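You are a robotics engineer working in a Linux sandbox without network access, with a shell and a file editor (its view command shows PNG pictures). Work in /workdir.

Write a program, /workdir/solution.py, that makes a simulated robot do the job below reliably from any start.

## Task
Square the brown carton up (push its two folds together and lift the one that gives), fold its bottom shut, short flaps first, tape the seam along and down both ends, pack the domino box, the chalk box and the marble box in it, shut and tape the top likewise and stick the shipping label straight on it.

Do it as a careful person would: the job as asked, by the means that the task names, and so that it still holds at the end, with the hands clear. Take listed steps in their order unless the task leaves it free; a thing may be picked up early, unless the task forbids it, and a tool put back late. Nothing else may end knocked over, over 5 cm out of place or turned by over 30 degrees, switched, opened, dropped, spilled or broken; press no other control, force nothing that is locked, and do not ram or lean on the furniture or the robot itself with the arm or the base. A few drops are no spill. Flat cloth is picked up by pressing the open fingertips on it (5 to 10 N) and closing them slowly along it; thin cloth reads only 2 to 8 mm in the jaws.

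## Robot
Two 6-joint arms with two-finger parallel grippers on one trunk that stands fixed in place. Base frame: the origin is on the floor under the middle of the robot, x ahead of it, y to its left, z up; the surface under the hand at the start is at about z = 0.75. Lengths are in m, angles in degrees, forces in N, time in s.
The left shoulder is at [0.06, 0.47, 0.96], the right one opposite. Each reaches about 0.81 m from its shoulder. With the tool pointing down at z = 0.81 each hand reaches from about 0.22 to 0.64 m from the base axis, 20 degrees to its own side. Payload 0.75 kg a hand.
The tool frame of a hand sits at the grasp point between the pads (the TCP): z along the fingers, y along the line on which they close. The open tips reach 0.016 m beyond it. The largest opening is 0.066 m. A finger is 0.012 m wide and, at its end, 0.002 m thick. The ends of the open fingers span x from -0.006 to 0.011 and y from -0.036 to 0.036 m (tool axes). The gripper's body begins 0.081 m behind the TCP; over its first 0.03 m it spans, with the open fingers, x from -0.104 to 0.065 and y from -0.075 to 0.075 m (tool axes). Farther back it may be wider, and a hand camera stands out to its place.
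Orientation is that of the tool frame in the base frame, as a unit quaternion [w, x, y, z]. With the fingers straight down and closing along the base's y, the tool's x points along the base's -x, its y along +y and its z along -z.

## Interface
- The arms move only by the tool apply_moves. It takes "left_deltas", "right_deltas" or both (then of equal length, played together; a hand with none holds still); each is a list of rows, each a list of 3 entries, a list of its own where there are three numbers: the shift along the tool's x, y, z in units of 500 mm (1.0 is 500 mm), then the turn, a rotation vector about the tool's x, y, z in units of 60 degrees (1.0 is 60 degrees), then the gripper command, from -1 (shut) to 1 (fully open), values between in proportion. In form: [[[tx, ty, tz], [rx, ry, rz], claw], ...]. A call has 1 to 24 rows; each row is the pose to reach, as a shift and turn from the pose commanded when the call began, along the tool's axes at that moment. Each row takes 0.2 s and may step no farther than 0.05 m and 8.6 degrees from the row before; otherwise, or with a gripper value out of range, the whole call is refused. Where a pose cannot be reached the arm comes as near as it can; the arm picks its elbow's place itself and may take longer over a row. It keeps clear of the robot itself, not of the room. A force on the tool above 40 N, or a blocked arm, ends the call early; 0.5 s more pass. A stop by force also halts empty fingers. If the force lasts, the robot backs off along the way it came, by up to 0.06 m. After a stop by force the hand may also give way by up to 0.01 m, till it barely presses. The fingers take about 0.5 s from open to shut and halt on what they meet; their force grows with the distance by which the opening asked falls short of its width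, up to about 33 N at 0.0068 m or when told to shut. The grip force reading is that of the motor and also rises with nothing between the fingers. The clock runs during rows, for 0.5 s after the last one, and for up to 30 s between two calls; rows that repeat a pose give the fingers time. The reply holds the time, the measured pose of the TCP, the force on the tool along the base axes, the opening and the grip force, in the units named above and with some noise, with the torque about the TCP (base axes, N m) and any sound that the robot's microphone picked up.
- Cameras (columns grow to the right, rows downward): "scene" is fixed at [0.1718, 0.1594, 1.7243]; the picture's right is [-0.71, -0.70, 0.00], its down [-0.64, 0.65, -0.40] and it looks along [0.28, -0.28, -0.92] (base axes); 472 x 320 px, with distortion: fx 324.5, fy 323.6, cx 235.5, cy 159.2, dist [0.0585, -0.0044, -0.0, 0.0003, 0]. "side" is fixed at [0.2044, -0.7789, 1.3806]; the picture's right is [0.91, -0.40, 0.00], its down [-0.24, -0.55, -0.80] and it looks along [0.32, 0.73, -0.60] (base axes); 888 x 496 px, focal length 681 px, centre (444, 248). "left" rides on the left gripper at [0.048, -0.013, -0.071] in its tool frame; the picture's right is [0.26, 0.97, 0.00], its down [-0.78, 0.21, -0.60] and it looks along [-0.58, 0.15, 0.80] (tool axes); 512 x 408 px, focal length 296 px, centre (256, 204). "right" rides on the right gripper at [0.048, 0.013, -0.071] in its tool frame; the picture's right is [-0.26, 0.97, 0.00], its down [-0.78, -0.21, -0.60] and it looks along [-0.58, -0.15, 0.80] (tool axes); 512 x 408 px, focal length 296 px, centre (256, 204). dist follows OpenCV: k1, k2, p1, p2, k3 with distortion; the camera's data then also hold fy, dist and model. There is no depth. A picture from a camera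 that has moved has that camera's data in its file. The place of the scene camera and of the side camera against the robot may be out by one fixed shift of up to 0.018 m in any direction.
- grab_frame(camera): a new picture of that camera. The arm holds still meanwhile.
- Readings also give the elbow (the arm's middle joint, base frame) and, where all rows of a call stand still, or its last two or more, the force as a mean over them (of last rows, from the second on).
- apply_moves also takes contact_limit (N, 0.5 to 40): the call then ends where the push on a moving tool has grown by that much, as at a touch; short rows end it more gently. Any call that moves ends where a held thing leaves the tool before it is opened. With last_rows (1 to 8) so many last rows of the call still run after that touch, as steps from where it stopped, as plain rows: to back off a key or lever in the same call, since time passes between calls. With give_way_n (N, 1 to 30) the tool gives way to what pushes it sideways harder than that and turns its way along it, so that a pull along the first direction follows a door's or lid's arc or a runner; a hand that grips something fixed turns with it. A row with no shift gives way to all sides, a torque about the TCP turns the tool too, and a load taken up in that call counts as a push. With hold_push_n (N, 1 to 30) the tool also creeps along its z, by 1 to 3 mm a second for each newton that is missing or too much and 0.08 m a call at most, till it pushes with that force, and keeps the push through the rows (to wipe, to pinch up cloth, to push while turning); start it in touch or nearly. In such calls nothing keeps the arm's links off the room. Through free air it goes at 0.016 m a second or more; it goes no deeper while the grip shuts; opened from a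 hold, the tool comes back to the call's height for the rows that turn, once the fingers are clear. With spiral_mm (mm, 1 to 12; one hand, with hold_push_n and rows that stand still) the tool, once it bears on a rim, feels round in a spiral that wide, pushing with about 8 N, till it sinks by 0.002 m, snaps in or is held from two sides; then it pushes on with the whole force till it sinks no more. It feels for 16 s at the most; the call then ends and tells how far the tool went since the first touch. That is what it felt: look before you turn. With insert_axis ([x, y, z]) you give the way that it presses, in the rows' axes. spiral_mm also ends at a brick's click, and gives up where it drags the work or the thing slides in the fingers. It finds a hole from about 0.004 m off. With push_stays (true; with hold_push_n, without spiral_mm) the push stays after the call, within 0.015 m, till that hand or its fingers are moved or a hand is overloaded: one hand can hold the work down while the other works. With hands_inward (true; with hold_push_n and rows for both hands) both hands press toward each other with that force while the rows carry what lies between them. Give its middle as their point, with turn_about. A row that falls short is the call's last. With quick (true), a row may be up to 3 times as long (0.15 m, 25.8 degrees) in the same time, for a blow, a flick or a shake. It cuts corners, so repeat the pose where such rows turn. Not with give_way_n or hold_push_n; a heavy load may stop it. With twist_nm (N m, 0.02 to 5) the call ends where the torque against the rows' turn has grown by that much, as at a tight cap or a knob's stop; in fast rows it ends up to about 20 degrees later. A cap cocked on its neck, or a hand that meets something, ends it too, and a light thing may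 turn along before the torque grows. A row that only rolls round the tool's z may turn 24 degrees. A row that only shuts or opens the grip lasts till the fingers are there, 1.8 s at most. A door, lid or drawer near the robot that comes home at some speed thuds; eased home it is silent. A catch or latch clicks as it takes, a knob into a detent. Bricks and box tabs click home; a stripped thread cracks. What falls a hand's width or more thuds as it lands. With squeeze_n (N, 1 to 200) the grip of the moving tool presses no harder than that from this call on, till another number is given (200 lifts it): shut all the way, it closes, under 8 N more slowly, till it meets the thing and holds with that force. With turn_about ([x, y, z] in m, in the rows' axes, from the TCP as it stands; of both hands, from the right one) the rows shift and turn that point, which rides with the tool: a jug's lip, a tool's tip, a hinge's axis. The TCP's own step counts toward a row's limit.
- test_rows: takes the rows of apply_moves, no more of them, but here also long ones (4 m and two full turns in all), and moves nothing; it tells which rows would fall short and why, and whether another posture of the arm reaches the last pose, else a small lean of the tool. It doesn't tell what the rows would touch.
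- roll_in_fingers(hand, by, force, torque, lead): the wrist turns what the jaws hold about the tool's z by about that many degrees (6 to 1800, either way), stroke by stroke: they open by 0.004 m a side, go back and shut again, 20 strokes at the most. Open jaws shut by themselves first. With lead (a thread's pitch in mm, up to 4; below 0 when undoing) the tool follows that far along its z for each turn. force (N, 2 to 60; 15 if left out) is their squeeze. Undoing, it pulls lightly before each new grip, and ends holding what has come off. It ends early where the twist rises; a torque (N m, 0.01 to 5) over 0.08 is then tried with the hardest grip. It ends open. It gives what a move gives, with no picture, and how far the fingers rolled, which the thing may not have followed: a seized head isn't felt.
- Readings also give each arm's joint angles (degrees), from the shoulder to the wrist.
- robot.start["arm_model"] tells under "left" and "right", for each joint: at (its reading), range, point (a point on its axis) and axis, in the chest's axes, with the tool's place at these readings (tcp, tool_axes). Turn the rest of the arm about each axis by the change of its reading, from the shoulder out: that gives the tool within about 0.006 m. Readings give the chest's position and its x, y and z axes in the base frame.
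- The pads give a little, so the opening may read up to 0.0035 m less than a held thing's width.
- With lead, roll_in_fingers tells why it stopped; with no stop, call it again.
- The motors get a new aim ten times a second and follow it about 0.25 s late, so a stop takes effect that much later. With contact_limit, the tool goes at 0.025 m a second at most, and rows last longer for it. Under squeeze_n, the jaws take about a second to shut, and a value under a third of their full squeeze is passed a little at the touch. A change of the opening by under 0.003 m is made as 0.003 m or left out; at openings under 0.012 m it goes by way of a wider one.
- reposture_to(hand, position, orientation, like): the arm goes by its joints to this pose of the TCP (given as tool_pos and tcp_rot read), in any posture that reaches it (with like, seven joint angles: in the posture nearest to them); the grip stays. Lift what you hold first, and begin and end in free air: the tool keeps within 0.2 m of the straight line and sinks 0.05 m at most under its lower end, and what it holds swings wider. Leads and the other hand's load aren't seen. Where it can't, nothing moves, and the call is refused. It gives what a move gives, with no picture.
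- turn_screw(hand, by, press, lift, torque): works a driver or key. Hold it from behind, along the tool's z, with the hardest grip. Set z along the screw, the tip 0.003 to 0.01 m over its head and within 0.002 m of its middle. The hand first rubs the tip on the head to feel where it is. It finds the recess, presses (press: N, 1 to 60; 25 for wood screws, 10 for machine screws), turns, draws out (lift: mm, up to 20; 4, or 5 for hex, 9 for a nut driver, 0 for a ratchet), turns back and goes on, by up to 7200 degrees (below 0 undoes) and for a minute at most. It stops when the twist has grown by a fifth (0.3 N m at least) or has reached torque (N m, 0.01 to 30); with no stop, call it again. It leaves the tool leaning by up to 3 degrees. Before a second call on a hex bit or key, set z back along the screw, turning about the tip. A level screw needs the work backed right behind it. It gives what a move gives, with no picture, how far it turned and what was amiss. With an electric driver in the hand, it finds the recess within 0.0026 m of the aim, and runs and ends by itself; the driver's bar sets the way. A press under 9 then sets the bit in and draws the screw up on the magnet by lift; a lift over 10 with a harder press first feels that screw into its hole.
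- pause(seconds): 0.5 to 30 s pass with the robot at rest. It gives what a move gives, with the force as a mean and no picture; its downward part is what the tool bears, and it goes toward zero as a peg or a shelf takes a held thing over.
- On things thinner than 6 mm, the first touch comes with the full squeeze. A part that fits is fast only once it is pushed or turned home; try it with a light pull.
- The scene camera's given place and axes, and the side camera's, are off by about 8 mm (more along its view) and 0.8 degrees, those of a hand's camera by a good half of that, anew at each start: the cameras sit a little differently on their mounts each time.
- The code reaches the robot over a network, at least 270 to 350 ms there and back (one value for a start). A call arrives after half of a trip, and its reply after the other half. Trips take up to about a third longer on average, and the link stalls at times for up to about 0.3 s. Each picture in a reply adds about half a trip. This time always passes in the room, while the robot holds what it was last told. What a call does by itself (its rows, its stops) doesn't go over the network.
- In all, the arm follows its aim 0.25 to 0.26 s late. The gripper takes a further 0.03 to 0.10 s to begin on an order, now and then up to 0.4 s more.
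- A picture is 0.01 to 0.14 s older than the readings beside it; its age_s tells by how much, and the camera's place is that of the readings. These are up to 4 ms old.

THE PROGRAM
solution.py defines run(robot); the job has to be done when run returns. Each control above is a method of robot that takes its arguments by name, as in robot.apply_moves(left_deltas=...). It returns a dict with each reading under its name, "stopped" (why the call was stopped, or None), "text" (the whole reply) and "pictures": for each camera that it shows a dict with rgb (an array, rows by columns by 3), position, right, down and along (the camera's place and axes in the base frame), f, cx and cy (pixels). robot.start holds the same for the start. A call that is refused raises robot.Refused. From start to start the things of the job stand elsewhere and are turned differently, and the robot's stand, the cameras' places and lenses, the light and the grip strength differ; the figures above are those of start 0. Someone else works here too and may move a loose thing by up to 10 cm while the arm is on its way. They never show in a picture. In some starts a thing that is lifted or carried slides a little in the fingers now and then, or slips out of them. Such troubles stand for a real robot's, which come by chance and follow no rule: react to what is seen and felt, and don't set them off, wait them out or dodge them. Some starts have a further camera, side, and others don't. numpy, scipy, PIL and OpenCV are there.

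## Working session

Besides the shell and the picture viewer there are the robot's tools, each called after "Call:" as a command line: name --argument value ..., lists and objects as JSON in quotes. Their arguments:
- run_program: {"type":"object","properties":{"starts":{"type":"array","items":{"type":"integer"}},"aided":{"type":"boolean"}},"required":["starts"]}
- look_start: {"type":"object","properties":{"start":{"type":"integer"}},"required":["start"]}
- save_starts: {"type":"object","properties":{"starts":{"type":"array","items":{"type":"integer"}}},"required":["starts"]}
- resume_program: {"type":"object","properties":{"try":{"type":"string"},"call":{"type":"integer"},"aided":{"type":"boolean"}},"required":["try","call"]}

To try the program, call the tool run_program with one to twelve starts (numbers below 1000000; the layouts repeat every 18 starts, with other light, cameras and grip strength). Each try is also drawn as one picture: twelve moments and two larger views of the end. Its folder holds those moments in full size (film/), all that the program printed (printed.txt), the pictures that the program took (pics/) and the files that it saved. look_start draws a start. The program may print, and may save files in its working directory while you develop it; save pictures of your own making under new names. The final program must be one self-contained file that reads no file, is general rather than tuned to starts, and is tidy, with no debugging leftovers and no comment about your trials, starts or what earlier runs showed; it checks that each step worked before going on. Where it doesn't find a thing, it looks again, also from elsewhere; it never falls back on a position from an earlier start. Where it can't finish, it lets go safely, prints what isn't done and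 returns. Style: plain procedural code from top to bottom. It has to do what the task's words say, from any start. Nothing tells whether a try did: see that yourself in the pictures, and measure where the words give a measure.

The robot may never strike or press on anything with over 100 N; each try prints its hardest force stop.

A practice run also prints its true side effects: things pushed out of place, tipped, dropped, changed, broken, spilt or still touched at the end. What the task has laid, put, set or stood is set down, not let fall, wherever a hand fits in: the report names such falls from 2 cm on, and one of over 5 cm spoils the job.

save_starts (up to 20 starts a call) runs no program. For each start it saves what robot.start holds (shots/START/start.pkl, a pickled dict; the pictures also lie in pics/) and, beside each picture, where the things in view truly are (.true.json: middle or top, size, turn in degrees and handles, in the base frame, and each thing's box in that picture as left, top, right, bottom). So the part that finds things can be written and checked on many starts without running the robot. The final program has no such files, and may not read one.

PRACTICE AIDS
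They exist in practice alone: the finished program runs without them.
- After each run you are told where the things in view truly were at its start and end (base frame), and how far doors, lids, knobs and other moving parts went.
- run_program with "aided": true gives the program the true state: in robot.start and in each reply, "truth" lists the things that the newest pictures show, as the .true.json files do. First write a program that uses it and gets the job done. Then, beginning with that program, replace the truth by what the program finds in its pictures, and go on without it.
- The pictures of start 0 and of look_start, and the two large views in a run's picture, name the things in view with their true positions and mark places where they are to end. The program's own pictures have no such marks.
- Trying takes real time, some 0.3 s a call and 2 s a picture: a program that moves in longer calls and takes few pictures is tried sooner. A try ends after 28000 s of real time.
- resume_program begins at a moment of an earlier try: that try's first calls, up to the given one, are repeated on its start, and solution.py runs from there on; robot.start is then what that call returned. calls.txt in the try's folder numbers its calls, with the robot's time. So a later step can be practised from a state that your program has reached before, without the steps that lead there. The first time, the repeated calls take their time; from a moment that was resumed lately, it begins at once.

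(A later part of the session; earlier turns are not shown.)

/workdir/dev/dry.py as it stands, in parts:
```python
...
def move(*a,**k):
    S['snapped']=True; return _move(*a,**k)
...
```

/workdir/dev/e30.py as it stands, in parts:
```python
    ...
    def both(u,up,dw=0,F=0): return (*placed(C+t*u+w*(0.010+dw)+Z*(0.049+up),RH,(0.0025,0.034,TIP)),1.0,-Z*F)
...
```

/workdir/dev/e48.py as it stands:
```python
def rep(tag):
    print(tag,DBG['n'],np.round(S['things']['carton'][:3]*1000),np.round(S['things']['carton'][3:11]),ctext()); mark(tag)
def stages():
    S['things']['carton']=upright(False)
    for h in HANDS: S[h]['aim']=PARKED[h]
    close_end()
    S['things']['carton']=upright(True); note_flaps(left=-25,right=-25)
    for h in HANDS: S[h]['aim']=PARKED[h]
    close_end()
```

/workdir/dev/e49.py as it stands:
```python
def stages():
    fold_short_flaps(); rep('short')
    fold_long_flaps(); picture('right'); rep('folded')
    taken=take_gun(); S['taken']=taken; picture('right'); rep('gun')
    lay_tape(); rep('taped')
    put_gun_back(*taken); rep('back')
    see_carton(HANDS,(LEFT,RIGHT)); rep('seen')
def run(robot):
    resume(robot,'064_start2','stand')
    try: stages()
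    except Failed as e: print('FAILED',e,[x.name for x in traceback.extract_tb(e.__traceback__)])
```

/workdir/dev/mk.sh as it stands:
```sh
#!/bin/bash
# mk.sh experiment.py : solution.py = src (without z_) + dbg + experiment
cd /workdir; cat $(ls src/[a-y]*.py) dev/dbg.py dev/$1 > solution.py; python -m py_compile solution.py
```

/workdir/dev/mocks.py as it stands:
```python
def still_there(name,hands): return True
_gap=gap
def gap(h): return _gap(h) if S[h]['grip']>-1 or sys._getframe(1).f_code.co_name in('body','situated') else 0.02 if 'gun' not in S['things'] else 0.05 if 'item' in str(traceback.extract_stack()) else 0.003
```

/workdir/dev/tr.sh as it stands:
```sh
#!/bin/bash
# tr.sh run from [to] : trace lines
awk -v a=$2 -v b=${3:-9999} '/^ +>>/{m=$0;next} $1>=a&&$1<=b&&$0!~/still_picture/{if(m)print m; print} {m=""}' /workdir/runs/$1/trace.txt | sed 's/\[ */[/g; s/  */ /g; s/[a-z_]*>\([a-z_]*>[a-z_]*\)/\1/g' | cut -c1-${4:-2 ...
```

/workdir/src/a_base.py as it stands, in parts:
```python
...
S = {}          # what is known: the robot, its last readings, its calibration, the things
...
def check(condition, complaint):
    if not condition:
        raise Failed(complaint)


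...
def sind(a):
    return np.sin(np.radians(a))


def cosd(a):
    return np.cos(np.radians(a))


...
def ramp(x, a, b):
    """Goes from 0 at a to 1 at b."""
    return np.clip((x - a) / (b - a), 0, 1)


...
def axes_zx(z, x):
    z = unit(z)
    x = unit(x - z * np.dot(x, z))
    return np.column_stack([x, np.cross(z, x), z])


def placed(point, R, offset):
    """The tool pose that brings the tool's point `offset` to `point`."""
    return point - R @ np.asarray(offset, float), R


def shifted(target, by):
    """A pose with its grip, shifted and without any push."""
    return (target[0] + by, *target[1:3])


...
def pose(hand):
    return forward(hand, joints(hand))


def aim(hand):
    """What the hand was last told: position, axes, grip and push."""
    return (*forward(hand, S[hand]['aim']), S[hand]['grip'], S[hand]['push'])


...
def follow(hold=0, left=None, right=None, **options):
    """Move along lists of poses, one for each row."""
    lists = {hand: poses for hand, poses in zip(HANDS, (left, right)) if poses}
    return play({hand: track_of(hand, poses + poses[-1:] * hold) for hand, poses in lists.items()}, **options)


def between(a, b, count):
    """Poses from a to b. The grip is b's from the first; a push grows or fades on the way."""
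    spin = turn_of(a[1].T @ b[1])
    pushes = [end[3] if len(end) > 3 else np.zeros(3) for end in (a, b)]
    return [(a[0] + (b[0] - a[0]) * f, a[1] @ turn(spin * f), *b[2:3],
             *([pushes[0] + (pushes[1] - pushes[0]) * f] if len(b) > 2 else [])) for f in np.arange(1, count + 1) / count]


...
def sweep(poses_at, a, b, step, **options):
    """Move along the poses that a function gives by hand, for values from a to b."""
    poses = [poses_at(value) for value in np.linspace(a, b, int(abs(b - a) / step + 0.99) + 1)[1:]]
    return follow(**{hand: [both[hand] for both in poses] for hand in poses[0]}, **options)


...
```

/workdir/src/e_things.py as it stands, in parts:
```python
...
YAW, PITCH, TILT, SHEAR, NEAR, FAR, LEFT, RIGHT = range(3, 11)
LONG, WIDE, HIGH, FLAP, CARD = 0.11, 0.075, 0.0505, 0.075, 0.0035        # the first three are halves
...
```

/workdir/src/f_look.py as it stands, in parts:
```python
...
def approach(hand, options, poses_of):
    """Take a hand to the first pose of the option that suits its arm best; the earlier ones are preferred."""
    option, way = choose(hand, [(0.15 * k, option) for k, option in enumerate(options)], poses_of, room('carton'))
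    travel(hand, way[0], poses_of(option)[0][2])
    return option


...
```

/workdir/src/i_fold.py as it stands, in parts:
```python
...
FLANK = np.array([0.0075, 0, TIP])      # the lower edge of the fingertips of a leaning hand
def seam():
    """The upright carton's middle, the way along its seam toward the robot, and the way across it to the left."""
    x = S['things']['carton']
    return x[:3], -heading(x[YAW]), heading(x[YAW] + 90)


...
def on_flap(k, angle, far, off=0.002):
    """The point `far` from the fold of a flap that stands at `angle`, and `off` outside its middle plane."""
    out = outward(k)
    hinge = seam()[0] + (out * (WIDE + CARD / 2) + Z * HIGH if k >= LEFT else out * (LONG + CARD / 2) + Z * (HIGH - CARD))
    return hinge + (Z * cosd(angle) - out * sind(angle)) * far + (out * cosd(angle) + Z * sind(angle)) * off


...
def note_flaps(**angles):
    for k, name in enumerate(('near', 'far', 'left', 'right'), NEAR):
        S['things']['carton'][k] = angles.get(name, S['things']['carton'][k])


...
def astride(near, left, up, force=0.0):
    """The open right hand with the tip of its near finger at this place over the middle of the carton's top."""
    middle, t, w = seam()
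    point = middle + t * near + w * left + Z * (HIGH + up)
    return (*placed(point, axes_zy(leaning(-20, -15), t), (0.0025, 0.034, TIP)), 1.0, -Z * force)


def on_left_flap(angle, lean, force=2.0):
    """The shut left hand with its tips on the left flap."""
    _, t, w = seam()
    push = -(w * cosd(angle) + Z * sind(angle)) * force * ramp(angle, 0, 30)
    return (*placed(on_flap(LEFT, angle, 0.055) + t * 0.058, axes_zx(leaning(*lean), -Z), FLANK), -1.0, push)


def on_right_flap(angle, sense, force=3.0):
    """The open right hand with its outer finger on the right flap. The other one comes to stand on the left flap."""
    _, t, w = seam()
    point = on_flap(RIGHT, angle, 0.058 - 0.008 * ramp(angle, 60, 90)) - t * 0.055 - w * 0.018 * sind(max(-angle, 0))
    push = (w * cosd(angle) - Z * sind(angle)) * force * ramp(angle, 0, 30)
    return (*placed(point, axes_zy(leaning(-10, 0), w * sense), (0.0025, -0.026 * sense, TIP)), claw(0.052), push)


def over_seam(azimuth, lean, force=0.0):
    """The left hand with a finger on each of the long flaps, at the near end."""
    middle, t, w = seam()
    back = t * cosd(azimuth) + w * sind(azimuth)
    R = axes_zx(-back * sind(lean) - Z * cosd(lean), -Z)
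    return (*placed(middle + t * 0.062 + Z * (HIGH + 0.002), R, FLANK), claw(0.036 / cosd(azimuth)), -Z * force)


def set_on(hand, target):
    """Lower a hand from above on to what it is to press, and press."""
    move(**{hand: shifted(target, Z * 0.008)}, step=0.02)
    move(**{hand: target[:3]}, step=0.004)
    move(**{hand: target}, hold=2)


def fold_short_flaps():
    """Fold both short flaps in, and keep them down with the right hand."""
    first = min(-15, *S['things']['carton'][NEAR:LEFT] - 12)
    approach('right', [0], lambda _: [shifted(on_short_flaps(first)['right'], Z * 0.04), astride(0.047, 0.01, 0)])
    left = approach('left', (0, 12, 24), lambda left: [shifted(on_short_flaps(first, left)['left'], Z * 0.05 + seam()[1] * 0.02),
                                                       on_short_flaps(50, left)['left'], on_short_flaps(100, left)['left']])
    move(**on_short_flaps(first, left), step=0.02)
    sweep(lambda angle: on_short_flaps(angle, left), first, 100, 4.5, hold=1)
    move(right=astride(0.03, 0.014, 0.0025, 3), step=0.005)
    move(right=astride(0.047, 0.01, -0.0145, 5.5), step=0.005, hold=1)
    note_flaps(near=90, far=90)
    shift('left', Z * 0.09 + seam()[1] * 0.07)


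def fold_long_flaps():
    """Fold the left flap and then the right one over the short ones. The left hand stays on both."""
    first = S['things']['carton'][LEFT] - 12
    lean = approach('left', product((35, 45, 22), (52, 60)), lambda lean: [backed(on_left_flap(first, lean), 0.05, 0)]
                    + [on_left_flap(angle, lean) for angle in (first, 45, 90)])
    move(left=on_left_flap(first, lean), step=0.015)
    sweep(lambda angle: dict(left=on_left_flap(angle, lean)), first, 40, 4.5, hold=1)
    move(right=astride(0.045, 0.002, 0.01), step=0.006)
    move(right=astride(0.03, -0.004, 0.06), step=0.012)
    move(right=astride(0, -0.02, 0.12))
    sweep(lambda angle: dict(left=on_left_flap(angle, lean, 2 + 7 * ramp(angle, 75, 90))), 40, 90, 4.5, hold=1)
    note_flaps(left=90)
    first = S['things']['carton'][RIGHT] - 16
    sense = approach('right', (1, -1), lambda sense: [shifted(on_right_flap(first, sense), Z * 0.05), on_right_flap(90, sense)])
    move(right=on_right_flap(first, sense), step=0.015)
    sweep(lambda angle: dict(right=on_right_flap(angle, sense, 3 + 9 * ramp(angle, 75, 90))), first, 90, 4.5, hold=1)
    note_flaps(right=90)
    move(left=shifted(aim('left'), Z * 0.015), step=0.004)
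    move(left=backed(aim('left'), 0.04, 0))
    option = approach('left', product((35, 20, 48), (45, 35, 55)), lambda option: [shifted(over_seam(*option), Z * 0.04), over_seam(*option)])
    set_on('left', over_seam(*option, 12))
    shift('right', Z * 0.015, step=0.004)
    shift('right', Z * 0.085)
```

```bash
cd /workdir && bash dev/tr.sh 066_start2 92 126 250
```

```text
92 t=210 fold_short_flaps R [382 -143 920] e[-2 -1 -2] F[7 5 1] g65.9 | C[382 -156 876] y-23.7 up[0 -90 0] th87 lbo=105 rbo=102
93 t=212 fold_short_flaps>shift L [255 -84 1030] e[-3 0 -1] F[2 -11 1] g0.0 | C[382 -156 876] y-23.6 up[0 -90 0] th87 lbo=102 rbo=102
94 t=216 approach>travel L [362 0 1030] e[-1 0 0] F[1 0 2] g0.0 | C[381 -156 876] y-23.6 up[0 -90 0] th87 lbo=102 rbo=101
95 t=218 fold_long_flaps L [368 -41 1001] e[0 0 0] F[-5 6 0] g0.0 | C[381 -156 876] y-23.6 up[0 -90 0] th87 lbo=102 rbo=101
96 t=221 fold_long_flaps>sweep L [352 -84 988] e[2 2 -4] F[-4 10 0] g0.0 | C[381 -182 876] y-11.4 up[0 -90 0] th87 babo=6 lbo=102 rbo=96
97 t=223 fold_long_flaps R [382 -150 949] e[-1 1 2] F[-1 0 -5] g66.1 | C[383 -189 876] y-9.9 up[0 -90 0] th88 lbo=76 rbo=68
98 t=225 fold_long_flaps R [394 -161 999] e[0 0 1] F[0 0 -5] g66.1 | C[385 -189 876] y-10.1 up[0 -90 0] th88 lbo=60 rbo=61
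99 t=226 fold_long_flaps R [415 -188 1057] e[-1 0 0] F[-8 -4 -3] g66.1 | C[384 -190 876] y-10.0 up[0 -90 0] th88 lbo=60 rbo=61
100 t=230 fold_long_flaps>sweep L [339 -101 924] e[-3 4 -26] F[0 -1 2] g0.0 | C[378 -201 876] y-4.6 up[0 -90 0] th88 lbo=60 rbo=61
101 t=234 approach>travel R [418 -244 1054] e[0 1 0] F[-8 -5 -4] g52.0 | C[378 -201 876] y-4.6 up[0 -90 0] th88 lbo=60 rbo=61
102 t=235 fold_long_flaps R [418 -243 1005] e[0 2 1] F[1 0 4] g52.0 | C[378 -201 876] y-4.6 up[0 -90 0] th88 lbo=60 rbo=61
103 t=241 fold_long_flaps>sweep R [442 -180 939] e[-2 0 -11] F[2 0 8] g51.8 | C[380 -198 877] y-4.1 up[0 -89 -1] th88 babo=-3 lbo=60 rbo=97
104 t=242 fold_long_flaps>sweep R [443 -180 939] e[-2 0 -12] F[2 0 11] g51.8 | C[380 -198 877] y-4.0 up[0 -89 -1] th88 babo=-3 lbo=60 rbo=97
105 t=244 fold_long_flaps L [342 -104 963] e[0 1 -2] F[-1 1 -4] g0.0 | C[382 -202 877] y-2.1 up[0 -89 -1] th87 babo=-3 lbo=60 rbo=97
106 t=245 fold_long_flaps L [339 -73 988] e[1 -1 0] F[4 -8 -1] g0.0 | C[382 -201 877] y-2.3 up[0 -89 -1] th88 babo=-3 lbo=60 rbo=97
107 t=248 approach>travel L [327 -127 989] e[-1 1 -2] F[-3 12 -2] g43.9 | C[403 -217 880] y12.6 up[0 -87 -3] th87 lbo=60 rbo=98
108 t=249 fold_long_flaps>set_on L [326 -129 959] e[-1 -1 0] F[1 -2 3] g43.9 | C[403 -217 880] y13.1 up[0 -87 -3] th87 lbo=60 rbo=99
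109 t=251 fold_long_flaps>set_on L [326 -129 952] e[-1 -1 0] F[1 -2 2] g43.9 | C[403 -217 880] y13.1 up[0 -87 -3] th87 lbo=60 rbo=99
110 t=252 fold_long_flaps>set_on L [325 -121 916] e[-3 7 -35] F[0 -1 2] g43.9 | C[403 -217 880] y13.1 up[0 -87 -3] th87 lbo=60 rbo=100
111 t=254 fold_long_flaps>shift R [444 -181 967] e[-1 -1 2] F[0 0 -4] g52.0 | C[403 -217 876] y15.1 up[0 -90 0] th87 lbo=60 rbo=70
112 t=255 fold_long_flaps>shift R [443 -179 1049] e[-2 0 -1] F[-10 -6 -5] g52.0 | C[403 -217 876] y15.1 up[0 -90 0] th87 lbo=60 rbo=60
114 t=261 reach_for>travel R [385 -565 886] e[1 0 1] F[8 -2 -1] g49.0 | C[418 -357 859] y-0.6 up[0 -17 73] th87 lbo=59 rbo=59
117 t=264 take_gun R [384 -565 885] e[0 -1 1] F[6 -2 -1] g49.0 | C[418 -357 859] y-0.6 up[0 -17 73] th87 lbo=59 rbo=59
118 t=266 take_gun R [385 -564 786] e[2 0 1] F[2 -1 2] g49.0 | C[418 -357 859] y-0.6 up[0 -17 73] th87 lbo=59 rbo=59 G piv0 inp0 tool[179 34 1] carton[-214 -133 -74]
119 t=268 take_gun>set_grip R [385 -565 786] e[1 0 1] F[3 -1 8] g22.0 | C[418 -357 859] y-0.5 up[0 -17 73] th87 lbo=59 rbo=59 G piv0 inp1 tool[179 34 1] carton[-215 -135 -74]
120 t=272 take_gun R [430 -545 894] e[0 -2 -2] F[-1 1 -1] g21.8 | C[466 -385 832] y21.2 up[1 -2 87] th87 lbo=59 rbo=59 G piv2 inp1 tool[182 42 4] carton[-165 -151 -62]
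121 t=274 take_gun R [412 -537 1010] e[1 0 1] F[6 -3 -7] g21.8 | C[460 -374 832] y17.5 up[1 -2 88] th87 lbo=59 rbo=59 G piv2 inp1 tool[182 40 3] carton[-179 -157 87]
122 t=280 take_gun R [504 -426 1106] e[-44 44 -105] F[1 -1 -7] g21.8 | C[460 -374 832] y17.5 up[1 -2 88] th87 lbo=59 rbo=59 G piv3 inp-0 tool[187 28 5] carton[-6 119 373]
123 t=284 take_gun R [549 -470 1214] e[0 0 3] F[1 0 -6] g21.8 | C[460 -374 832] y17.5 up[1 -2 88] th87 G piv3 inp-0 tool[192 33 5] carton[-62 -43 196]
124 t=286 take_gun>reposture | C[460 -374 832] y17.5 up[1 -2 88] th87 lbo=59 G piv3 inp-0 tool[189 34 2] carton[-153 -3 298]
125 t=288 take_gun R [511 -342 1258] e[2 0 4] F[5 0 -2] g21.8 | C[460 -374 832] y17.5 up[1 -2 88] th87 lbo=59 G piv3 inp0 tool[191 40 4] carton[7 81 238]
```

View /workdir/runs/066_start2/film.png

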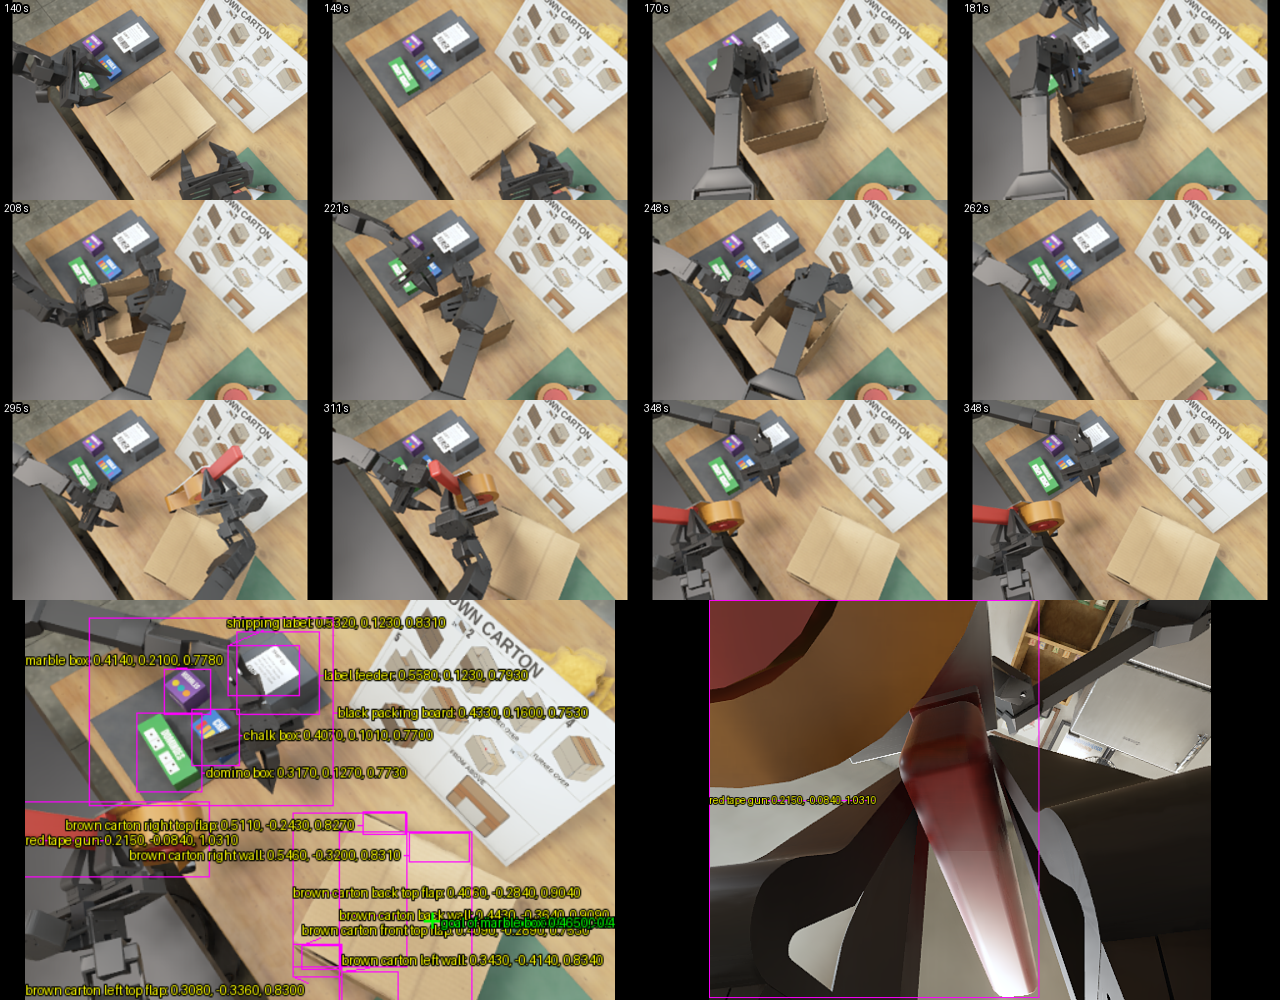

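```bash
cd /workdir
python - <<'E'
f='src/i_fold.py'
s=open(f).read()
a=s.index('def on_left_flap'); b=s.index('def on_right_flap')
s=s[:a]+'''def on_left_flap(angle, azimuth, force=5.0):
    """The shut left hand with the flank of its fingers on the edge of the left flap, and at last with their tips on it.

    It bears down on the edge, since the carton would slide away from a push on the flap's face."""
    _, t, w = seam()
    back, lean, inset = w * cosd(azimuth) + t * sind(azimuth), 90 - 24 * ramp(angle, 45, 80), 0.022 * ramp(angle, 72, 55)
    point = on_flap(LEFT, angle, FLAP - 0.02 * ramp(angle, 70, 88)) + t * (0.085 - 0.02 * ramp(angle, 55, 88))
    R = axes_zx(-back * sind(lean) - Z * cosd(lean), -Z)
    return (*placed(point, R, FLANK + [0.3 * inset, 0, -inset]), -1.0, -force * (Z + w * 0.3 * ramp(angle, 70, 45)))


'''+s[b:]
a=s.index('def set_on'); b=s.index('def fold_short_flaps')
s=s[:a]+'''def check_bearing(hand):
    """A hand that presses on the carton sinks far if it has missed it, and stays high if something is in the way."""
    check(abs(pose(hand)[0][2] - aim(hand)[0][2]) < 0.008, f'the {hand} hand does not bear on the carton as it should')


def set_on(hand, target):
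    """Lower a hand from above on to what it is to press, and press."""
    move(**{hand: shifted(target, Z * 0.008)}, step=0.02)
    move(**{hand: target[:3]}, step=0.004)
    move(**{hand: target}, hold=2)
    check_bearing(hand)


def lift_off(hand, by):
    """Ease a hand's push and take it away."""
    follow(**{hand: between(aim(hand), shifted(aim(hand), Z * 0.012), 4) + between(shifted(aim(hand), Z * 0.012), shifted(aim(hand), by), 4)})


'''+s[b:]
a=s.index('def fold_long_flaps')
s=s[:a]+'''def fold_long_flaps():
    """Fold the left flap and then the right one over the short ones. The left hand stays on both."""
    first = S['things']['carton'][LEFT]
    azimuth = approach('left', (33, 20, 8), lambda azimuth: [shifted(on_left_flap(first, azimuth), Z * 0.04)]
                       + [on_left_flap(angle, azimuth) for angle in (first, 45, 70, 90)])
    set_on('left', on_left_flap(first, azimuth, 4))
    sweep(lambda angle: dict(left=on_left_flap(angle, azimuth)), first, 42, 4, hold=1)
    move(right=astride(0.045, 0.002, 0.01), step=0.006)
    move(right=astride(0.03, -0.004, 0.06), step=0.012)
    move(right=astride(0, -0.02, 0.12))
    sweep(lambda angle: dict(left=on_left_flap(angle, azimuth, np.interp(angle, (42, 60, 80, 90), (5, 2, 2, 8)))), 42, 90, 3, hold=1)
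    check_bearing('left')
    note_flaps(left=90)
    first = S['things']['carton'][RIGHT] - 16
    sense = approach('right', (1, -1), lambda sense: [shifted(on_right_flap(first, sense), Z * 0.05), on_right_flap(90, sense)])
    move(right=on_right_flap(first, sense), step=0.015)
    sweep(lambda angle: dict(right=on_right_flap(angle, sense, 3 + 9 * ramp(angle, 75, 90))), first, 90, 4.5, hold=1)
    check_bearing('right')
    note_flaps(right=90)
    lift_off('left', Z * 0.05)
    option = approach('left', product((35, 20, 48), (45, 35, 55)), lambda option: [shifted(over_seam(*option), Z * 0.04), over_seam(*option)])
    set_on('left', over_seam(*option, 12))
    lift_off('right', Z * 0.1)
'''
open(f,'w').write(s)
E
python dev/dry.py e48.py $(cat dev/all.txt) 2>&1 | grep -v q5=1 | cut -c1-220 | head -30; bash dev/mk.sh e49.py
```

```text
009_start0
    ok, robot time 372 cpu 2
009_start1
    ok, robot time 371 cpu 3
060_start2
    ok, robot time 372 cpu 2
060_start3
    ok, robot time 371 cpu 3
060_start4
    ok, robot time 370 cpu 2
060_start5
    ok, robot time 368 cpu 2
060_start6
    ok, robot time 372 cpu 3
009_start7
    ok, robot time 371 cpu 2
060_start8
    ok, robot time 371 cpu 3
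```

Call:
resume_program --try "064_start2" --call 84 --aided true

```text
start 2: the program ran to its end; ended at 249 s after 24 calls; force stops 0; side effects: parcel left bottom is still touched; parcel right bottom is still touched; parcel back bottom is still touched; parcel front bottom is still touched; picture: runs/067_start2/film.png
truly, at the start (base frame, m): brown carton middle [0.44, -0.13, 0.752], turned -105.0 degrees; domino box middle [0.317, 0.127, 0.773], turned -94.0 degrees; brown carton inside top [0.397, -0.118, 0.828], turned -105.0 degrees; chalk box middle [0.407, 0.101, 0.77], turned -87.0 degrees; marble box middle [0.414, 0.21, 0.778], turned -83.0 degrees; shipping label middle [0.532, 0.123, 0.831], turned -91.0 degrees; brown carton front bottom flap middle [0.354, -0.106, 0.752], turned to 0.0 degrees (shut 90.0, open 0.0); brown carton left bottom flap middle [0.367, -0.073, 0.758], turned to 0.0 degrees (shut 90.0, open 0.0); brown carton back bottom flap middle [0.314, -0.251, 0.761], turned to 0.0 degrees (shut 90.0, open 0.0); brown carton left wall middle [0.449, -0.096, 0.758], turned to 2.0 degrees (shut 90.0, open 0.0); black packing board middle [0.433, 0.16, 0.753], turned -91.0 degrees; brown carton back wall middle [0.4, -0.274, 0.761], turned to 178.0 degrees (shut 90.0, open 0.0); brown carton left top flap middle [0.531, -0.118, 0.758], turned to 0.0 degrees (shut 90.0, open 0.0); brown carton front top flap middle [0.525, -0.153, 0.752], turned to 0.0 degrees (shut 90.0, open 0.0); label feeder middle [0.558, 0.123, 0.793], turned -91.0 degrees; brown carton back top flap middle [0.486, -0.298, 0.761], turned to 0.0 degrees (shut 90.0, open 0.0)
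truly, at the end (base frame, m): brown carton middle [0.377, -0.182, 0.876], turned -23.0 degrees; domino box middle [0.317, 0.127, 0.773], turned -94.0 degrees; brown carton inside top [0.407, -0.111, 0.921], turned -23.0 degrees; chalk box middle [0.407, 0.101, 0.77], turned -87.0 degrees; marble box middle [0.414, 0.21, 0.778], turned -83.0 degrees; shipping label middle [0.532, 0.123, 0.831], turned -91.0 degrees; brown carton left bottom flap middle [0.341, -0.085, 0.919], turned to 95.4 degrees (shut 90.0, open 0.0); brown carton right bottom flap middle [0.478, -0.139, 0.918], turned to 97.7 degrees (shut 90.0, open 0.0); brown carton front bottom flap middle [0.377, -0.181, 0.965], turned to 1.5 degrees (shut 90.0, open 0.0); brown carton left wall middle [0.306, -0.069, 0.876], turned to 87.6 degrees (shut 90.0, open 0.0); brown carton back bottom flap middle [0.427, -0.078, 0.926], turned to 90.5 degrees (shut 90.0, open 0.0); brown carton right wall middle [0.513, -0.155, 0.876], turned to 87.6 degrees (shut 90.0, open 0.0); brown carton back wall middle [0.442, -0.043, 0.876], turned to 92.4 degrees (shut 90.0, open 0.0); brown carton left top flap middle [0.306, -0.069, 0.791], turned to 0.0 degrees (shut 90.0, open 0.0); brown carton front top flap middle [0.376, -0.184, 0.788], turned to -3.5 degrees (shut 90.0, open 0.0); brown carton right top flap middle [0.512, -0.156, 0.791], turned to -0.0 degrees (shut 90.0, open 0.0)
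truly, parts that move: brown carton front bottom flap turns from 90 (shut) to 0 (open) degrees: 0 at the start, -1.8 to 1.5 on the way, 1.5 at the end; brown carton left bottom flap turns from 90 (shut) to 0 (open) degrees: 0 at the start, 0 to 107 on the way, 95.4 at the end; brown carton back bottom flap turns from 90 (shut) to 0 (open) degrees: 0 at the start, -1.7 to 90.5 on the way, 90.5 at the end; brown carton left wall turns from 90 (shut) to 0 (open) degrees: 2 at the start, 2 to 87.6 on the way, 87.6 at the end; brown carton back wall turns from 90 (shut) to 0 (open) degrees: 178 at the start, 92.4 to 178 on the way, 92.4 at the end; brown carton left top flap turns from 90 (shut) to 0 (open) degrees: 0 at the start, 0 to 0 on the way, 0 at the end; brown carton front top flap turns from 90 (shut) to 0 (open) degrees: 0 at the start, -3.5 to 2.1 on the way, -3.5 at the end; brown carton back top flap turns from 90 (shut) to 0 (open) degrees: 0 at the start, -0.1 to 3.5 on the way, 3.5 at the end
short 93 [ 389. -156.  882.] [-22.   0.   0.  94.  90.  90.  -1.   2.] C[ 381 -156  876] y-23.9 up[  0 -90   0] th87 lbo=102 rbo=102
FAILED the right hand does not bear on the carton as it should ['run', 'stages', 'fold_long_flaps', 'check_bearing', 'check']
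```

```bash
cd /workdir && bash dev/tr.sh 067_start2 92 126 250
```

```text
92 t=210 fold_short_flaps R [382 -144 919] e[-2 -1 -4] F[8 5 1] g65.9 | C[381 -155 876] y-23.9 up[0 -90 0] th87 lbo=107 rbo=103
93 t=212 fold_short_flaps>shift L [255 -83 1029] e[-2 1 -2] F[1 -11 1] g0.0 | C[381 -156 876] y-23.9 up[0 -90 0] th87 lbo=102 rbo=102
94 t=215 approach>travel L [232 -138 1241] e[-1 1 -1] F[1 -10 3] g0.0 | C[381 -156 876] y-23.9 up[0 -90 0] th87 lbo=102 rbo=101
95 t=216 approach>travel>reposture | C[381 -156 876] y-23.9 up[0 -90 0] th87 lbo=101 rbo=101
96 t=220 approach>travel L [341 -59 1063] e[2 -3 1] F[1 -1 3] g0.0 | C[381 -156 876] y-23.9 up[0 -90 0] th87 lbo=101 rbo=101
97 t=221 fold_long_flaps>set_on L [341 -57 1032] e[2 -1 2] F[0 -2 3] g0.0 | C[381 -156 876] y-23.9 up[0 -90 0] th87 lbo=101 rbo=100
98 t=222 fold_long_flaps>set_on L [342 -57 1023] e[2 -2 1] F[1 -1 2] g0.0 | C[381 -156 876] y-23.9 up[0 -90 0] th87 lbo=100 rbo=100
99 t=224 fold_long_flaps>set_on L [342 -56 1022] e[2 0 0] F[3 -3 7] g0.0 | C[381 -155 876] y-23.9 up[0 -90 0] th87 lbo=100 rbo=100
100 t=227 fold_long_flaps>sweep L [321 -104 1006] e[1 0 2] F[-2 5 10] g0.0 | C[380 -157 876] y-23.6 up[0 -90 0] th87 babo=39 ft=2 lbo=100 rbo=100
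101 t=229 fold_long_flaps R [384 -150 949] e[1 0 2] F[-1 0 -4] g66.1 | C[380 -157 876] y-23.7 up[0 -90 0] th87 babo=40 lbo=83 rbo=88
102 t=231 fold_long_flaps R [394 -163 998] e[0 -2 1] F[-1 1 -4] g66.1 | C[380 -157 876] y-23.7 up[0 -90 0] th87 babo=40 lbo=83 rbo=88
103 t=232 fold_long_flaps R [416 -188 1057] e[0 -1 0] F[-8 -4 -4] g66.1 | C[380 -157 876] y-23.7 up[0 -90 0] th87 babo=40 lbo=83 rbo=88
104 t=236 fold_long_flaps>sweep L [332 -102 942] e[-5 -1 -6] F[0 -2 10] g0.0 | C[402 -124 876] y-25.5 up[0 -90 0] th87 babo=90 bat=3 lbo=94 rbo=90
105 t=240 approach>travel R [417 -244 1055] e[-1 1 1] F[-7 -4 -3] g52.0 | C[402 -123 876] y-25.6 up[0 -90 0] th87 babo=90 bat=3 lbo=94 rbo=90
106 t=242 fold_long_flaps R [418 -242 1005] e[0 3 1] F[1 1 3] g52.2 | C[402 -123 876] y-25.6 up[0 -90 0] th87 babo=90 bat=4 lbo=94 rbo=90
107 t=247 fold_long_flaps>sweep R [442 -181 936] e[-2 -1 -14] F[2 1 5] g52.0 | C[410 -112 876] y-22.8 up[0 -90 0] th88 babo=90 ft=-4 lbo=95 rbo=98
108 t=248 fold_long_flaps>sweep R [442 -181 936] e[-2 -1 -14] F[3 2 10] g52.0 | C[410 -112 876] y-22.8 up[0 -90 0] th88 babo=90 ft=-4 lbo=95 rbo=98
```

View /workdir/runs/067_start2/film.png

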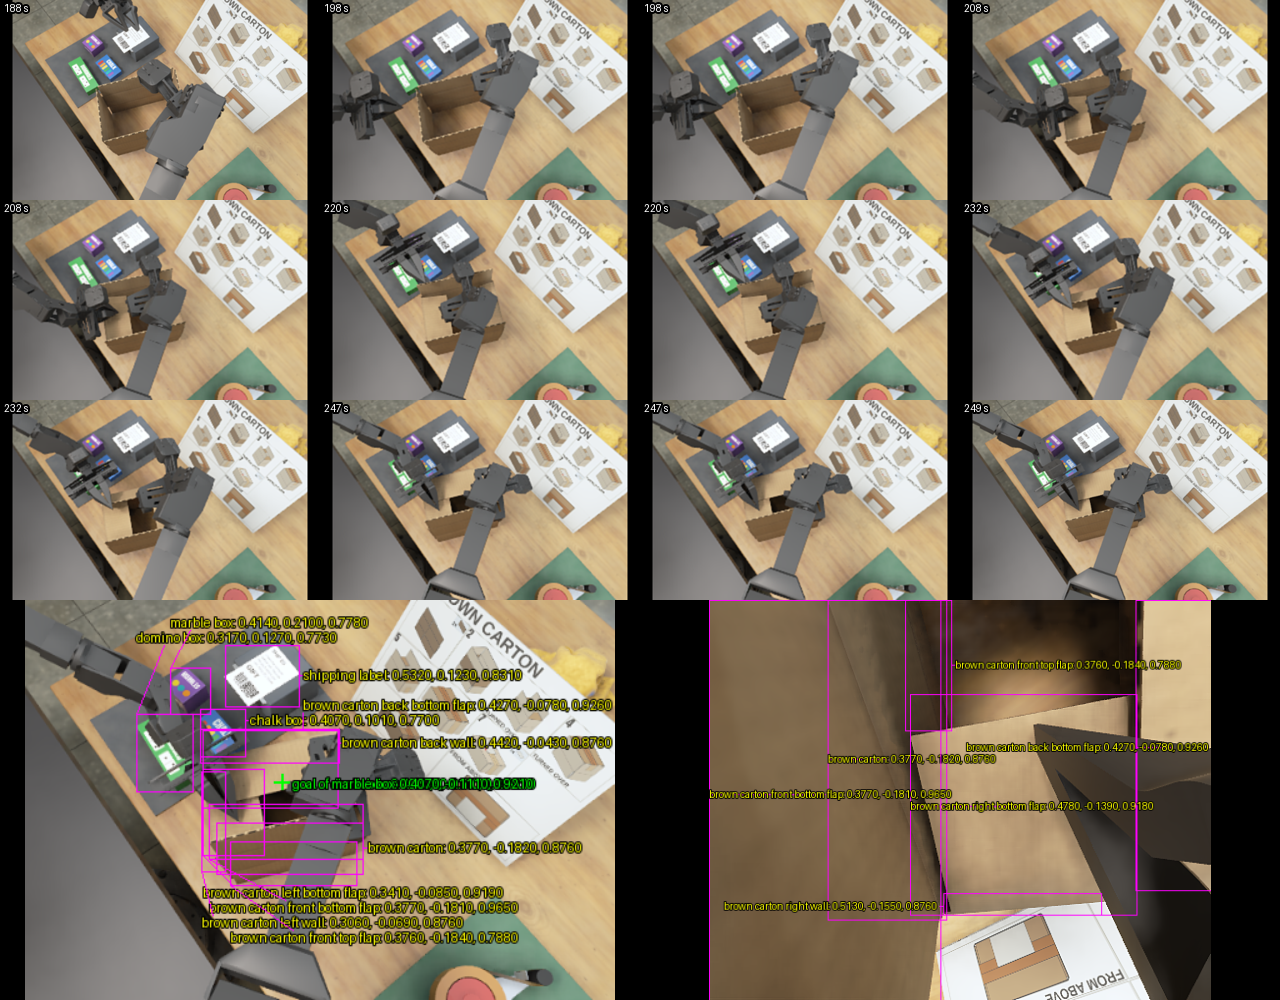

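```bash
cd /workdir
for r in $(ls runs | sed -n '/^0[2-4]/p'); do n=$(grep -c -i 'fbo\|front bottom' runs/$r/printed.txt 2>/dev/null); [ "$n" != "0" ] && echo -n "$r:$n "; done; echo; grep -l "fold" dev/e[23]*.py | tr '\n' ' '
```

```text
020_start1:7 021_start1:3 022_start1:9 024_start1:3 025_start1:11 026_start1:4 027_start1:1 028_start1:1 029_start1:1 031_start1:7 032_start1:9 033_start1:7 034_start1:7 036_start1:11 037_start1:10 038_start1:6 039_start1:7 040_start1:2 041_start1:8 043_start1:11 044_start1:7 046_start1:5 049_start1:1 
```

```bash
cd /workdir && for r in 036 037 038; do echo == $r; cut -c1-200 runs/${r}_start1/printed.txt | head -40; done; grep -n "def run" -A3 dev/e3[0-9].py | grep resume | cut -c1-120
```

```text
== 036
    carton  mid [ 398 -134  876] u [ 0.85 -0.52 -0.  ] v [ 0.  0. -1.] th 89.5 babo=-1 bat=0 fbo=0 ft=0 lbo=-0 rbo=0 rt=-0
MARK stand call 80
85 ready l [281 -68 990] err [-0.1 -0.3 -1.9] [0.2 0.2 0.3] F [-1.1, -1.2, 2.5] gap 0.0 
85 ready r [ 554 -142 1017] err [-0.6 -0.4  9.6] [ 0.6 -0.6  0.4] F [6.1, 3.1, 1.9] gap 0.0659 
    q  [[78, 26, 77, -40, 51, 65], [29, 23, 76, 20, 44, 53]]
87 50 l [ 313 -102  972] err [-14.5  -6.   -2.1] [-0.1  0.7 -1.2] F [-10.0, 10.0, 1.3] gap 0.0 
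87 50 r [ 512 -119 1008] err [ 9.9 -9.9  8.8] [-0.4 -1.8 -0.3] F [14.5, 2.6, 1.9] gap 0.0657 
    carton  mid [ 420 -144  876] u [ 0.92 -0.4   0.  ] v [ 0.  0. -1.] th 103.5 babo=-8 fbo=-1 ft=2 lbo=38 lt=0 rbo=15 rt=-0
88 97 l [ 313 -108  935] err [-19.2  -9.2  -0.9] [-0.5  1.1 -1.5] F [-10.5, -0.5, 5.7] gap 0.0 
88 97 r [ 499 -102  982] err [12.  -2.2 29.5] [ 1.8 -3.5 -0.5] F [7.9, -0.5, 18.6] gap 0.0643 
    carton  mid [ 432 -128  875] u [ 0.92 -0.39 -0.  ] v [-0.01 -0.01 -1.  ] th 107.2 babo=-31 bat=-1 fbo=-2 ft=14 lbo=63 rbo=6 rt=-2
90 closed l [ 315 -108  933] err [-17.2  -8.4  -3.6] [-0.2  0.9 -1.5] F [-9.6, -0.1, 3.8] gap 0.0 
90 closed r [ 493 -122  985] err [16.4 -4.8 49.1] [ 3.  -5.6 -0.9] F [15.0, 2.6, 20.8] gap 0.0237 
    carton  mid [ 430 -159  876] u [ 0.9  -0.43  0.  ] v [ 0.  0. -1.] th 111.4 babo=-20 fbo=1 ft=-5 lbo=47 lt=-0 rbo=4 rt=-1
MARK trapped call 91
    carton  mid [ 430 -158  876] u [ 0.9  -0.44  0.  ] v [ 0.  0. -1.] th 112.0 babo=-20 fbo=1 ft=-4 lbo=46 lt=-0 rbo=3 rt=-1
95 takeover l [390 -28 998] err [13.1  9.   6.9] [-0.2 -0.8  1.2] F [2.2, 8.3, 9.4] gap 0.065 
95 takeover r [ 492 -122  986] err [14.8 -5.7 49.7] [ 2.7 -5.9 -0.6] F [5.1, -5.3, 21.1] gap 0.023 
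    carton  mid [ 429 -159  876] u [ 0.9  -0.43  0.  ] v [ 0.  0. -1.] th 111.7 babo=-20 fbo=2 ft=-4 lbo=46 lt=-0 rbo=2 rt=-1
    q  [[54, 24, 78, 11, 39, -17], [36, 14, 97, 19, 23, 55]]
   >> 97 ['stopped in row 6 (right hand): the held thing left the tool; the commanded pose is now the measured one']
    carton  mid [ 396 -183  885] u [ 0.92 -0.39 -0.  ] v [ 0.05  0.13 -0.99] th 116.6 babo=-13 fbo=3 ft=-1 lbo=29 lt=-1 rbo=-0 rt=-1
99 A l [366 -56 952] err [1.7 0.6 9. ] [-0.3 -0.7  0.1] F [1.6, -1.6, 3.6] gap 0.0658 
99 A r [ 440 -160 1004] err [-0.3  0.1 -1. ] [-0.1  0.1  0. ] F [0.4, -0.2, 3.0] gap 0.02 
    carton  mid [ 396 -184  884] u [ 0.92 -0.39 -0.  ] v [ 0.05  0.13 -0.99] th 116.7 babo=-13 fbo=3 ft=-1 lbo=29 lt=-1 rbo=-0 rt=-1
MARK A call 100
   >> 103 ['stopped in row 19 (right hand): the force on the tool passed its limit at 40 N (the readings are from after the stop); the commanded pose is now the m']
104 B l [366 -56 950] err [1.5 1.  6.2] [-0.  -0.7 -0. ] F [-0.7, 0.6, -0.8] gap 0.0657 
104 B r [ 426 -178 1024] err [-0.5  0.4  0.1] [0.  0.1 0. ] F [-2.7, -0.4, 8.0] gap 0.0102 
    carton  mid [ 354 -160  893] u [ 0.88 -0.48 -0.03] v [ 0.14  0.32 -0.94] th 89.7 babo=-13 bat=10 fbo=3 ft=-1 lbo=30 rbo=-0 rt=-1
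107 over l [353 -86 957] err [10.6  7.2 16.4] [ 0.1 -1.5  0.4] F [-2.1, 10.8, 3.1] gap 0.0652 
107 over r [ 427 -180 1023] err [ 0.3 -2.2 -0.8] [-1.4 -1.   1.2] F [-3.0, -6.4, 8.6] gap 0.013 
    carton  mid [ 349 -180  892] u [ 0.96 -0.29 -0.02] v [ 0.08  0.34 -0.94] th 85.4 babo=-13 fbo=0 ft=-1 lbo=30 lt=3 rbo=-0 rt=-1
    carton  mid [ 335 -227  980] u [ 0.95 -0.3  -0.02] v [ 0.13  0.45 -0.88] th 100.2 babo=-13 fbo=9 ft=2 lbo=31 lt=1 rbo=-0 rt=-1
    q  [[62, 32, 73, 4, 34, -6], [22, -18, 110, 31, 51, 38]]
MARK shut call 109
   >> 110 ['stopped (right hand): the force on the tool passed its limit at 52 N (the readings are from after the stop); the commanded pose is now the measured on']
   >> 112 ['stopped in row 5 (right hand): the force on the tool passed its limit at 52 N (the readings are from after the stop); the commanded pose is now the me']
    gun in tool [  34. -106.  150.] [ 118. -136.  120.] pivot 20 inplane 8 []
   >> 115 ['stopped in row 3 (right hand): the force on the tool passed its limit at 50 N (the readings are from after the stop); the commanded pose is now the me']
== 037
85 ready l [308 -24 991] err [ 0.2 -0.1 -1.2] [0.  0.4 0.4] F [-0.6, -1.4, 2.7] gap 0.0 
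85 ready r [ 552 -148 1006] err [ 1.3  0.2 -1.6] [0.  0.1 0.3] F [5.8, 1.4, 2.2] gap 0.0659 
    q  [[73, 19, 88, -40, 45, 64], [29, 23, 78, 20, 43, 52]]
87 50 l [351 -55 978] err [-2.7 -2.5  4.2] [-0.2  0.3 -0.3] F [-5.8, 6.9, 3.8] gap 0.0 
87 50 r [ 506 -118 1005] err [ 6.3 -6.   6.5] [-0.2 -1.3 -0.4] F [10.3, 2.2, 3.0] gap 0.0659 
    carton  mid [ 400 -136  876] u [ 0.85 -0.53  0.  ] v [ 0. -0. -1.] th 85.4 babo=-1 fbo=-1 ft=1 lbo=45 lt=0 rbo=37 rt=-0
88 97 l [344 -92 943] err [8.6 3.3 6.9] [-0.2 -0.9  0.4] F [0.8, 11.2, 4.7] gap 0.0 
88 97 r [ 491 -100  959] err [ 3.4 -0.5  6.5] [ 0.4 -0.5 -0.2] F [1.0, -0.5, 6.4] gap 0.0657 
    carton  mid [ 401 -144  876] u [ 0.87 -0.5  -0.  ] v [-0.  0. -1.] th 87.4 babo=-2 bat=2 fbo=-2 ft=-3 lbo=88 rbo=86 rt=-0
90 closed l [338 -95 940] err [3.5 0.3 3.8] [-0.  -0.5  0.3] F [-0.8, 6.4, 3.1] gap 0.0 
90 closed r [ 478 -113  951] err [ 1.5  3.3 14.6] [ 0.9 -1.6  0.7] F [6.0, 6.8, 5.2] gap 0.0123 
    carton  mid [ 404 -139  876] u [ 0.88 -0.47  0.  ] v [ 0.  0. -1.] th 90.9 babo=-1 fbo=28 ft=-1 lbo=82 lt=0 rbo=90 rt=-0
MARK trapped call 91
    carton  mid [ 404 -140  876] u [ 0.88 -0.47  0.  ] v [ 0. -0. -1.] th 90.8 babo=-1 bat=2 fbo=28 ft=-1 lbo=82 lt=0 rbo=86
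95 takeover l [377 -36 989] err [ 0.8  1.3 -1.4] [ 0.2  0.1 -0. ] F [1.9, -0.5, 3.4] gap 0.0658 
95 takeover r [ 478 -115  950] err [ 1.4  1.3 14.3] [ 0.6 -1.6  0.7] F [0.6, 3.5, 3.3] gap 0.0141 
    carton  mid [ 403 -143  876] u [ 0.89 -0.46 -0.  ] v [ 0.  0. -1.] th 90.7 babo=-1 fbo=26 ft=-1 lbo=82 lt=0 rbo=85 rt=-0
    q  [[56, 24, 78, 11, 39, -17], [37, 17, 98, 19, 24, 55]]
    carton  mid [ 380 -173  889] u [ 0.91 -0.41  0.  ] v [ 0.08  0.18 -0.98] th 90.0 babo=-1 fbo=9 ft=-1 lbo=72 lt=0 rbo=73 rt=-0
98 A l [364 -56 943] err [-0.5  0.4 -0.6] [ 0.4 -0.1 -0. ] F [1.2, -0.6, 2.8] gap 0.0658 
98 A r [ 440 -161 1004] err [ 0.7 -0.4 -0.6] [-0.1  0.2 -0.1] F [5.3, 3.6, -1.1] gap 0.0202 
    carton  mid [ 379 -174  888] u [ 0.91 -0.41  0.  ] v [ 0.08  0.17 -0.98] th 90.0 babo=-1 fbo=9 ft=-1 lbo=72 lt=0 rbo=73 rt=-0
MARK A call 99
   >> 102 ['stopped in row 22 (right hand): the force on the tool passed its limit at 40 N (the readings are from after the stop); the commanded pose is now the m']
103 B l [363 -56 940] err [-1.6  0.6 -3.7] [ 0.6 -0.2 -0.1] F [0.7, -0.4, -1.2] gap 0.0659 
103 B r [ 429 -170 1005] err [-0.3  0.2  0.8] [-0.1 -0.1  0.2] F [-0.4, 0.7, 10.4] gap 0.0158 
    carton  mid [ 360 -177  890] u [ 0.88 -0.47 -0.05] v [ 0.06  0.21 -0.98] th 89.9 babo=-1 fbo=8 ft=-1 lbo=69 lt=1 rbo=69 rt=-0
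106 over l [351 -87 944] err [9.5 6.8 3.4] [ 0.9 -1.1  0.3] F [0.2, 9.6, 1.6] gap 0.0652 
106 over r [ 430 -174 1004] err [ 0.8 -3.3 -0.5] [-1.3 -1.3  1.5] F [-0.9, -8.6, 10.1] gap 0.0174 
    carton  mid [ 369 -195  888] u [ 0.95 -0.3  -0.01] v [ 0.05  0.2  -0.98] th 89.9 babo=-1 fbo=8 ft=-1 lbo=69 lt=1 rbo=69 rt=-0
    carton  mid [ 344 -228  963] u [ 0.99 -0.17  0.03] v [ 0.11  0.53 -0.84] th 89.9 babo=-1 bat=1 fbo=8 ft=3 lbo=69 lt=1 rbo=69 rt=-0
    q  [[63, 33, 73, 4, 34, -6], [23, -16, 113, 32, 48, 37]]
MARK shut call 108
   >> 109 ['stopped (right hand): the force on the tool passed its limit at 60 N (the readings are from after the stop); the commanded pose is now the measured on']
   >> 111 ['stopped in row 5 (right hand): the force on the tool passed its limit at 48 N (the readings are from after the stop); the commanded pose is now the me']
    gun in tool [  28. -107.  150.] [ 116. -131.  121.] pivot 18 inplane 5 []
   >> 114 ['stopped in row 3 (right hand): the force on the tool passed its limit at 65 N (the readings are from after the stop); the commanded pose is now the me']
    gun in tool [  37. -111.  145.] [ 124. -134.  113.] pivot 20 inplane 4 []
   >> 117 ['stopped in row 15 (right hand): the held thing left the tool; the commanded pose is now the measured one']
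118 over l [344 -95 949] err [ 2.  -1.5  8.3] [-0.8 -0.1  0.4] F [-0.6, -1.8, 0.4] gap 0.0659 
== 038
85 ready l [298 -41 991] err [ 0.2 -0.4 -1.2] [-0.2  0.1  0.5] F [-0.2, -2.1, 3.0] gap 0.0 
85 ready r [ 524 -181  994] err [0.3 0.5 2.9] [ 0.1 -0.   0.2] F [11.9, 5.9, 1.7] gap 0.0 
    q  [[75, 22, 84, -41, 47, 65], [27, 33, 55, 15, 83, -34]]
    carton  mid [ 398 -136  876] u [ 0.84 -0.55  0.  ] v [ 0. -0. -1.] th 87.8 babo=-1 fbo=0 ft=1 lbo=42 lt=0 rbo=41 rt=-0
87 115 l [352 -72 927] err [ 3.5 -0.3  5.8] [-0.5 -0.5  0.6] F [1.4, -3.0, 6.5] gap 0.0 
87 115 r [ 467 -145  921] err [-0.1  1.9  1.9] [0.2 0.  0.3] F [-0.6, 1.5, 4.7] gap 0.0 
    carton  mid [ 398 -134  876] u [ 0.83 -0.55  0.  ] v [ 0.  0. -1.] th 87.4 babo=-1 fbo=0 ft=3 lbo=107 lt=0 rbo=108 rt=-0
    carton  mid [ 398 -135  876] u [ 0.83 -0.55  0.  ] v [ 0.  0. -1.] th 87.4 babo=-1 fbo=0 ft=2 lbo=58 lt=0 rbo=59 rt=-0
MARK pre call 90
    carton  mid [ 398 -135  876] u [ 0.83 -0.55 -0.  ] v [-0.  0. -1.] th 87.4 babo=-1 bat=1 fbo=0 ft=2 lbo=58 rbo=59 rt=-0
93 15 r [ 397 -106  946] err [-0.2  2.2  2.5] [ 0.3 -0.2  0.3] F [1.4, 2.0, 5.3] gap 0.0657 
    carton  mid [ 400 -137  876] u [ 0.83 -0.55 -0.  ] v [-0.  0. -1.] th 87.4 babo=-1 bat=1 fbo=0 ft=1 lbo=62 rbo=70 rt=-0
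94 held r [ 397 -107  923] err [-1.   4.1  6. ] [ 0.9 -0.2 -0. ] F [-0.4, 2.2, 5.9] gap 0.0651 
    carton  mid [ 406 -143  876] u [ 0.83 -0.55 -0.  ] v [-0.  0. -1.] th 87.8 babo=-1 bat=1 fbo=0 ft=1 lbo=81 rbo=95 rt=-0
MARK held call 95
dev/e30.py-7-    resume(robot,'043_start1','held'); C,t,w=seam()
dev/e31.py-2-    resume(robot,'044_start1','B'); C,t,w=seam()
dev/e32.py-2-    resume(robot,'045_start1','gun'); C,t,w=seam()
dev/e33.py-2-    resume(robot,'046_start1','mid'); C,t,w=seam()
dev/e34.py-2-    resume(robot,'045_start1','gun'); C,t,w=seam()
dev/e35.py-2-    resume(robot,'044_start1','B'); C,t,w=seam()
dev/e36.py-2-    resume(robot,'044_start1','B'); C,t,w=seam(); DBG['n']=129
dev/e37.py-2-    resume(robot,'051_start1','gun'); C,t,w=seam()
dev/e38.py-2-    resume(robot,'053_start1','end'); C,t,w=seam()
dev/e39.py-2-    resume(robot,'055_start1','back'); C,t,w=seam(); DBG['quiet']=False
```

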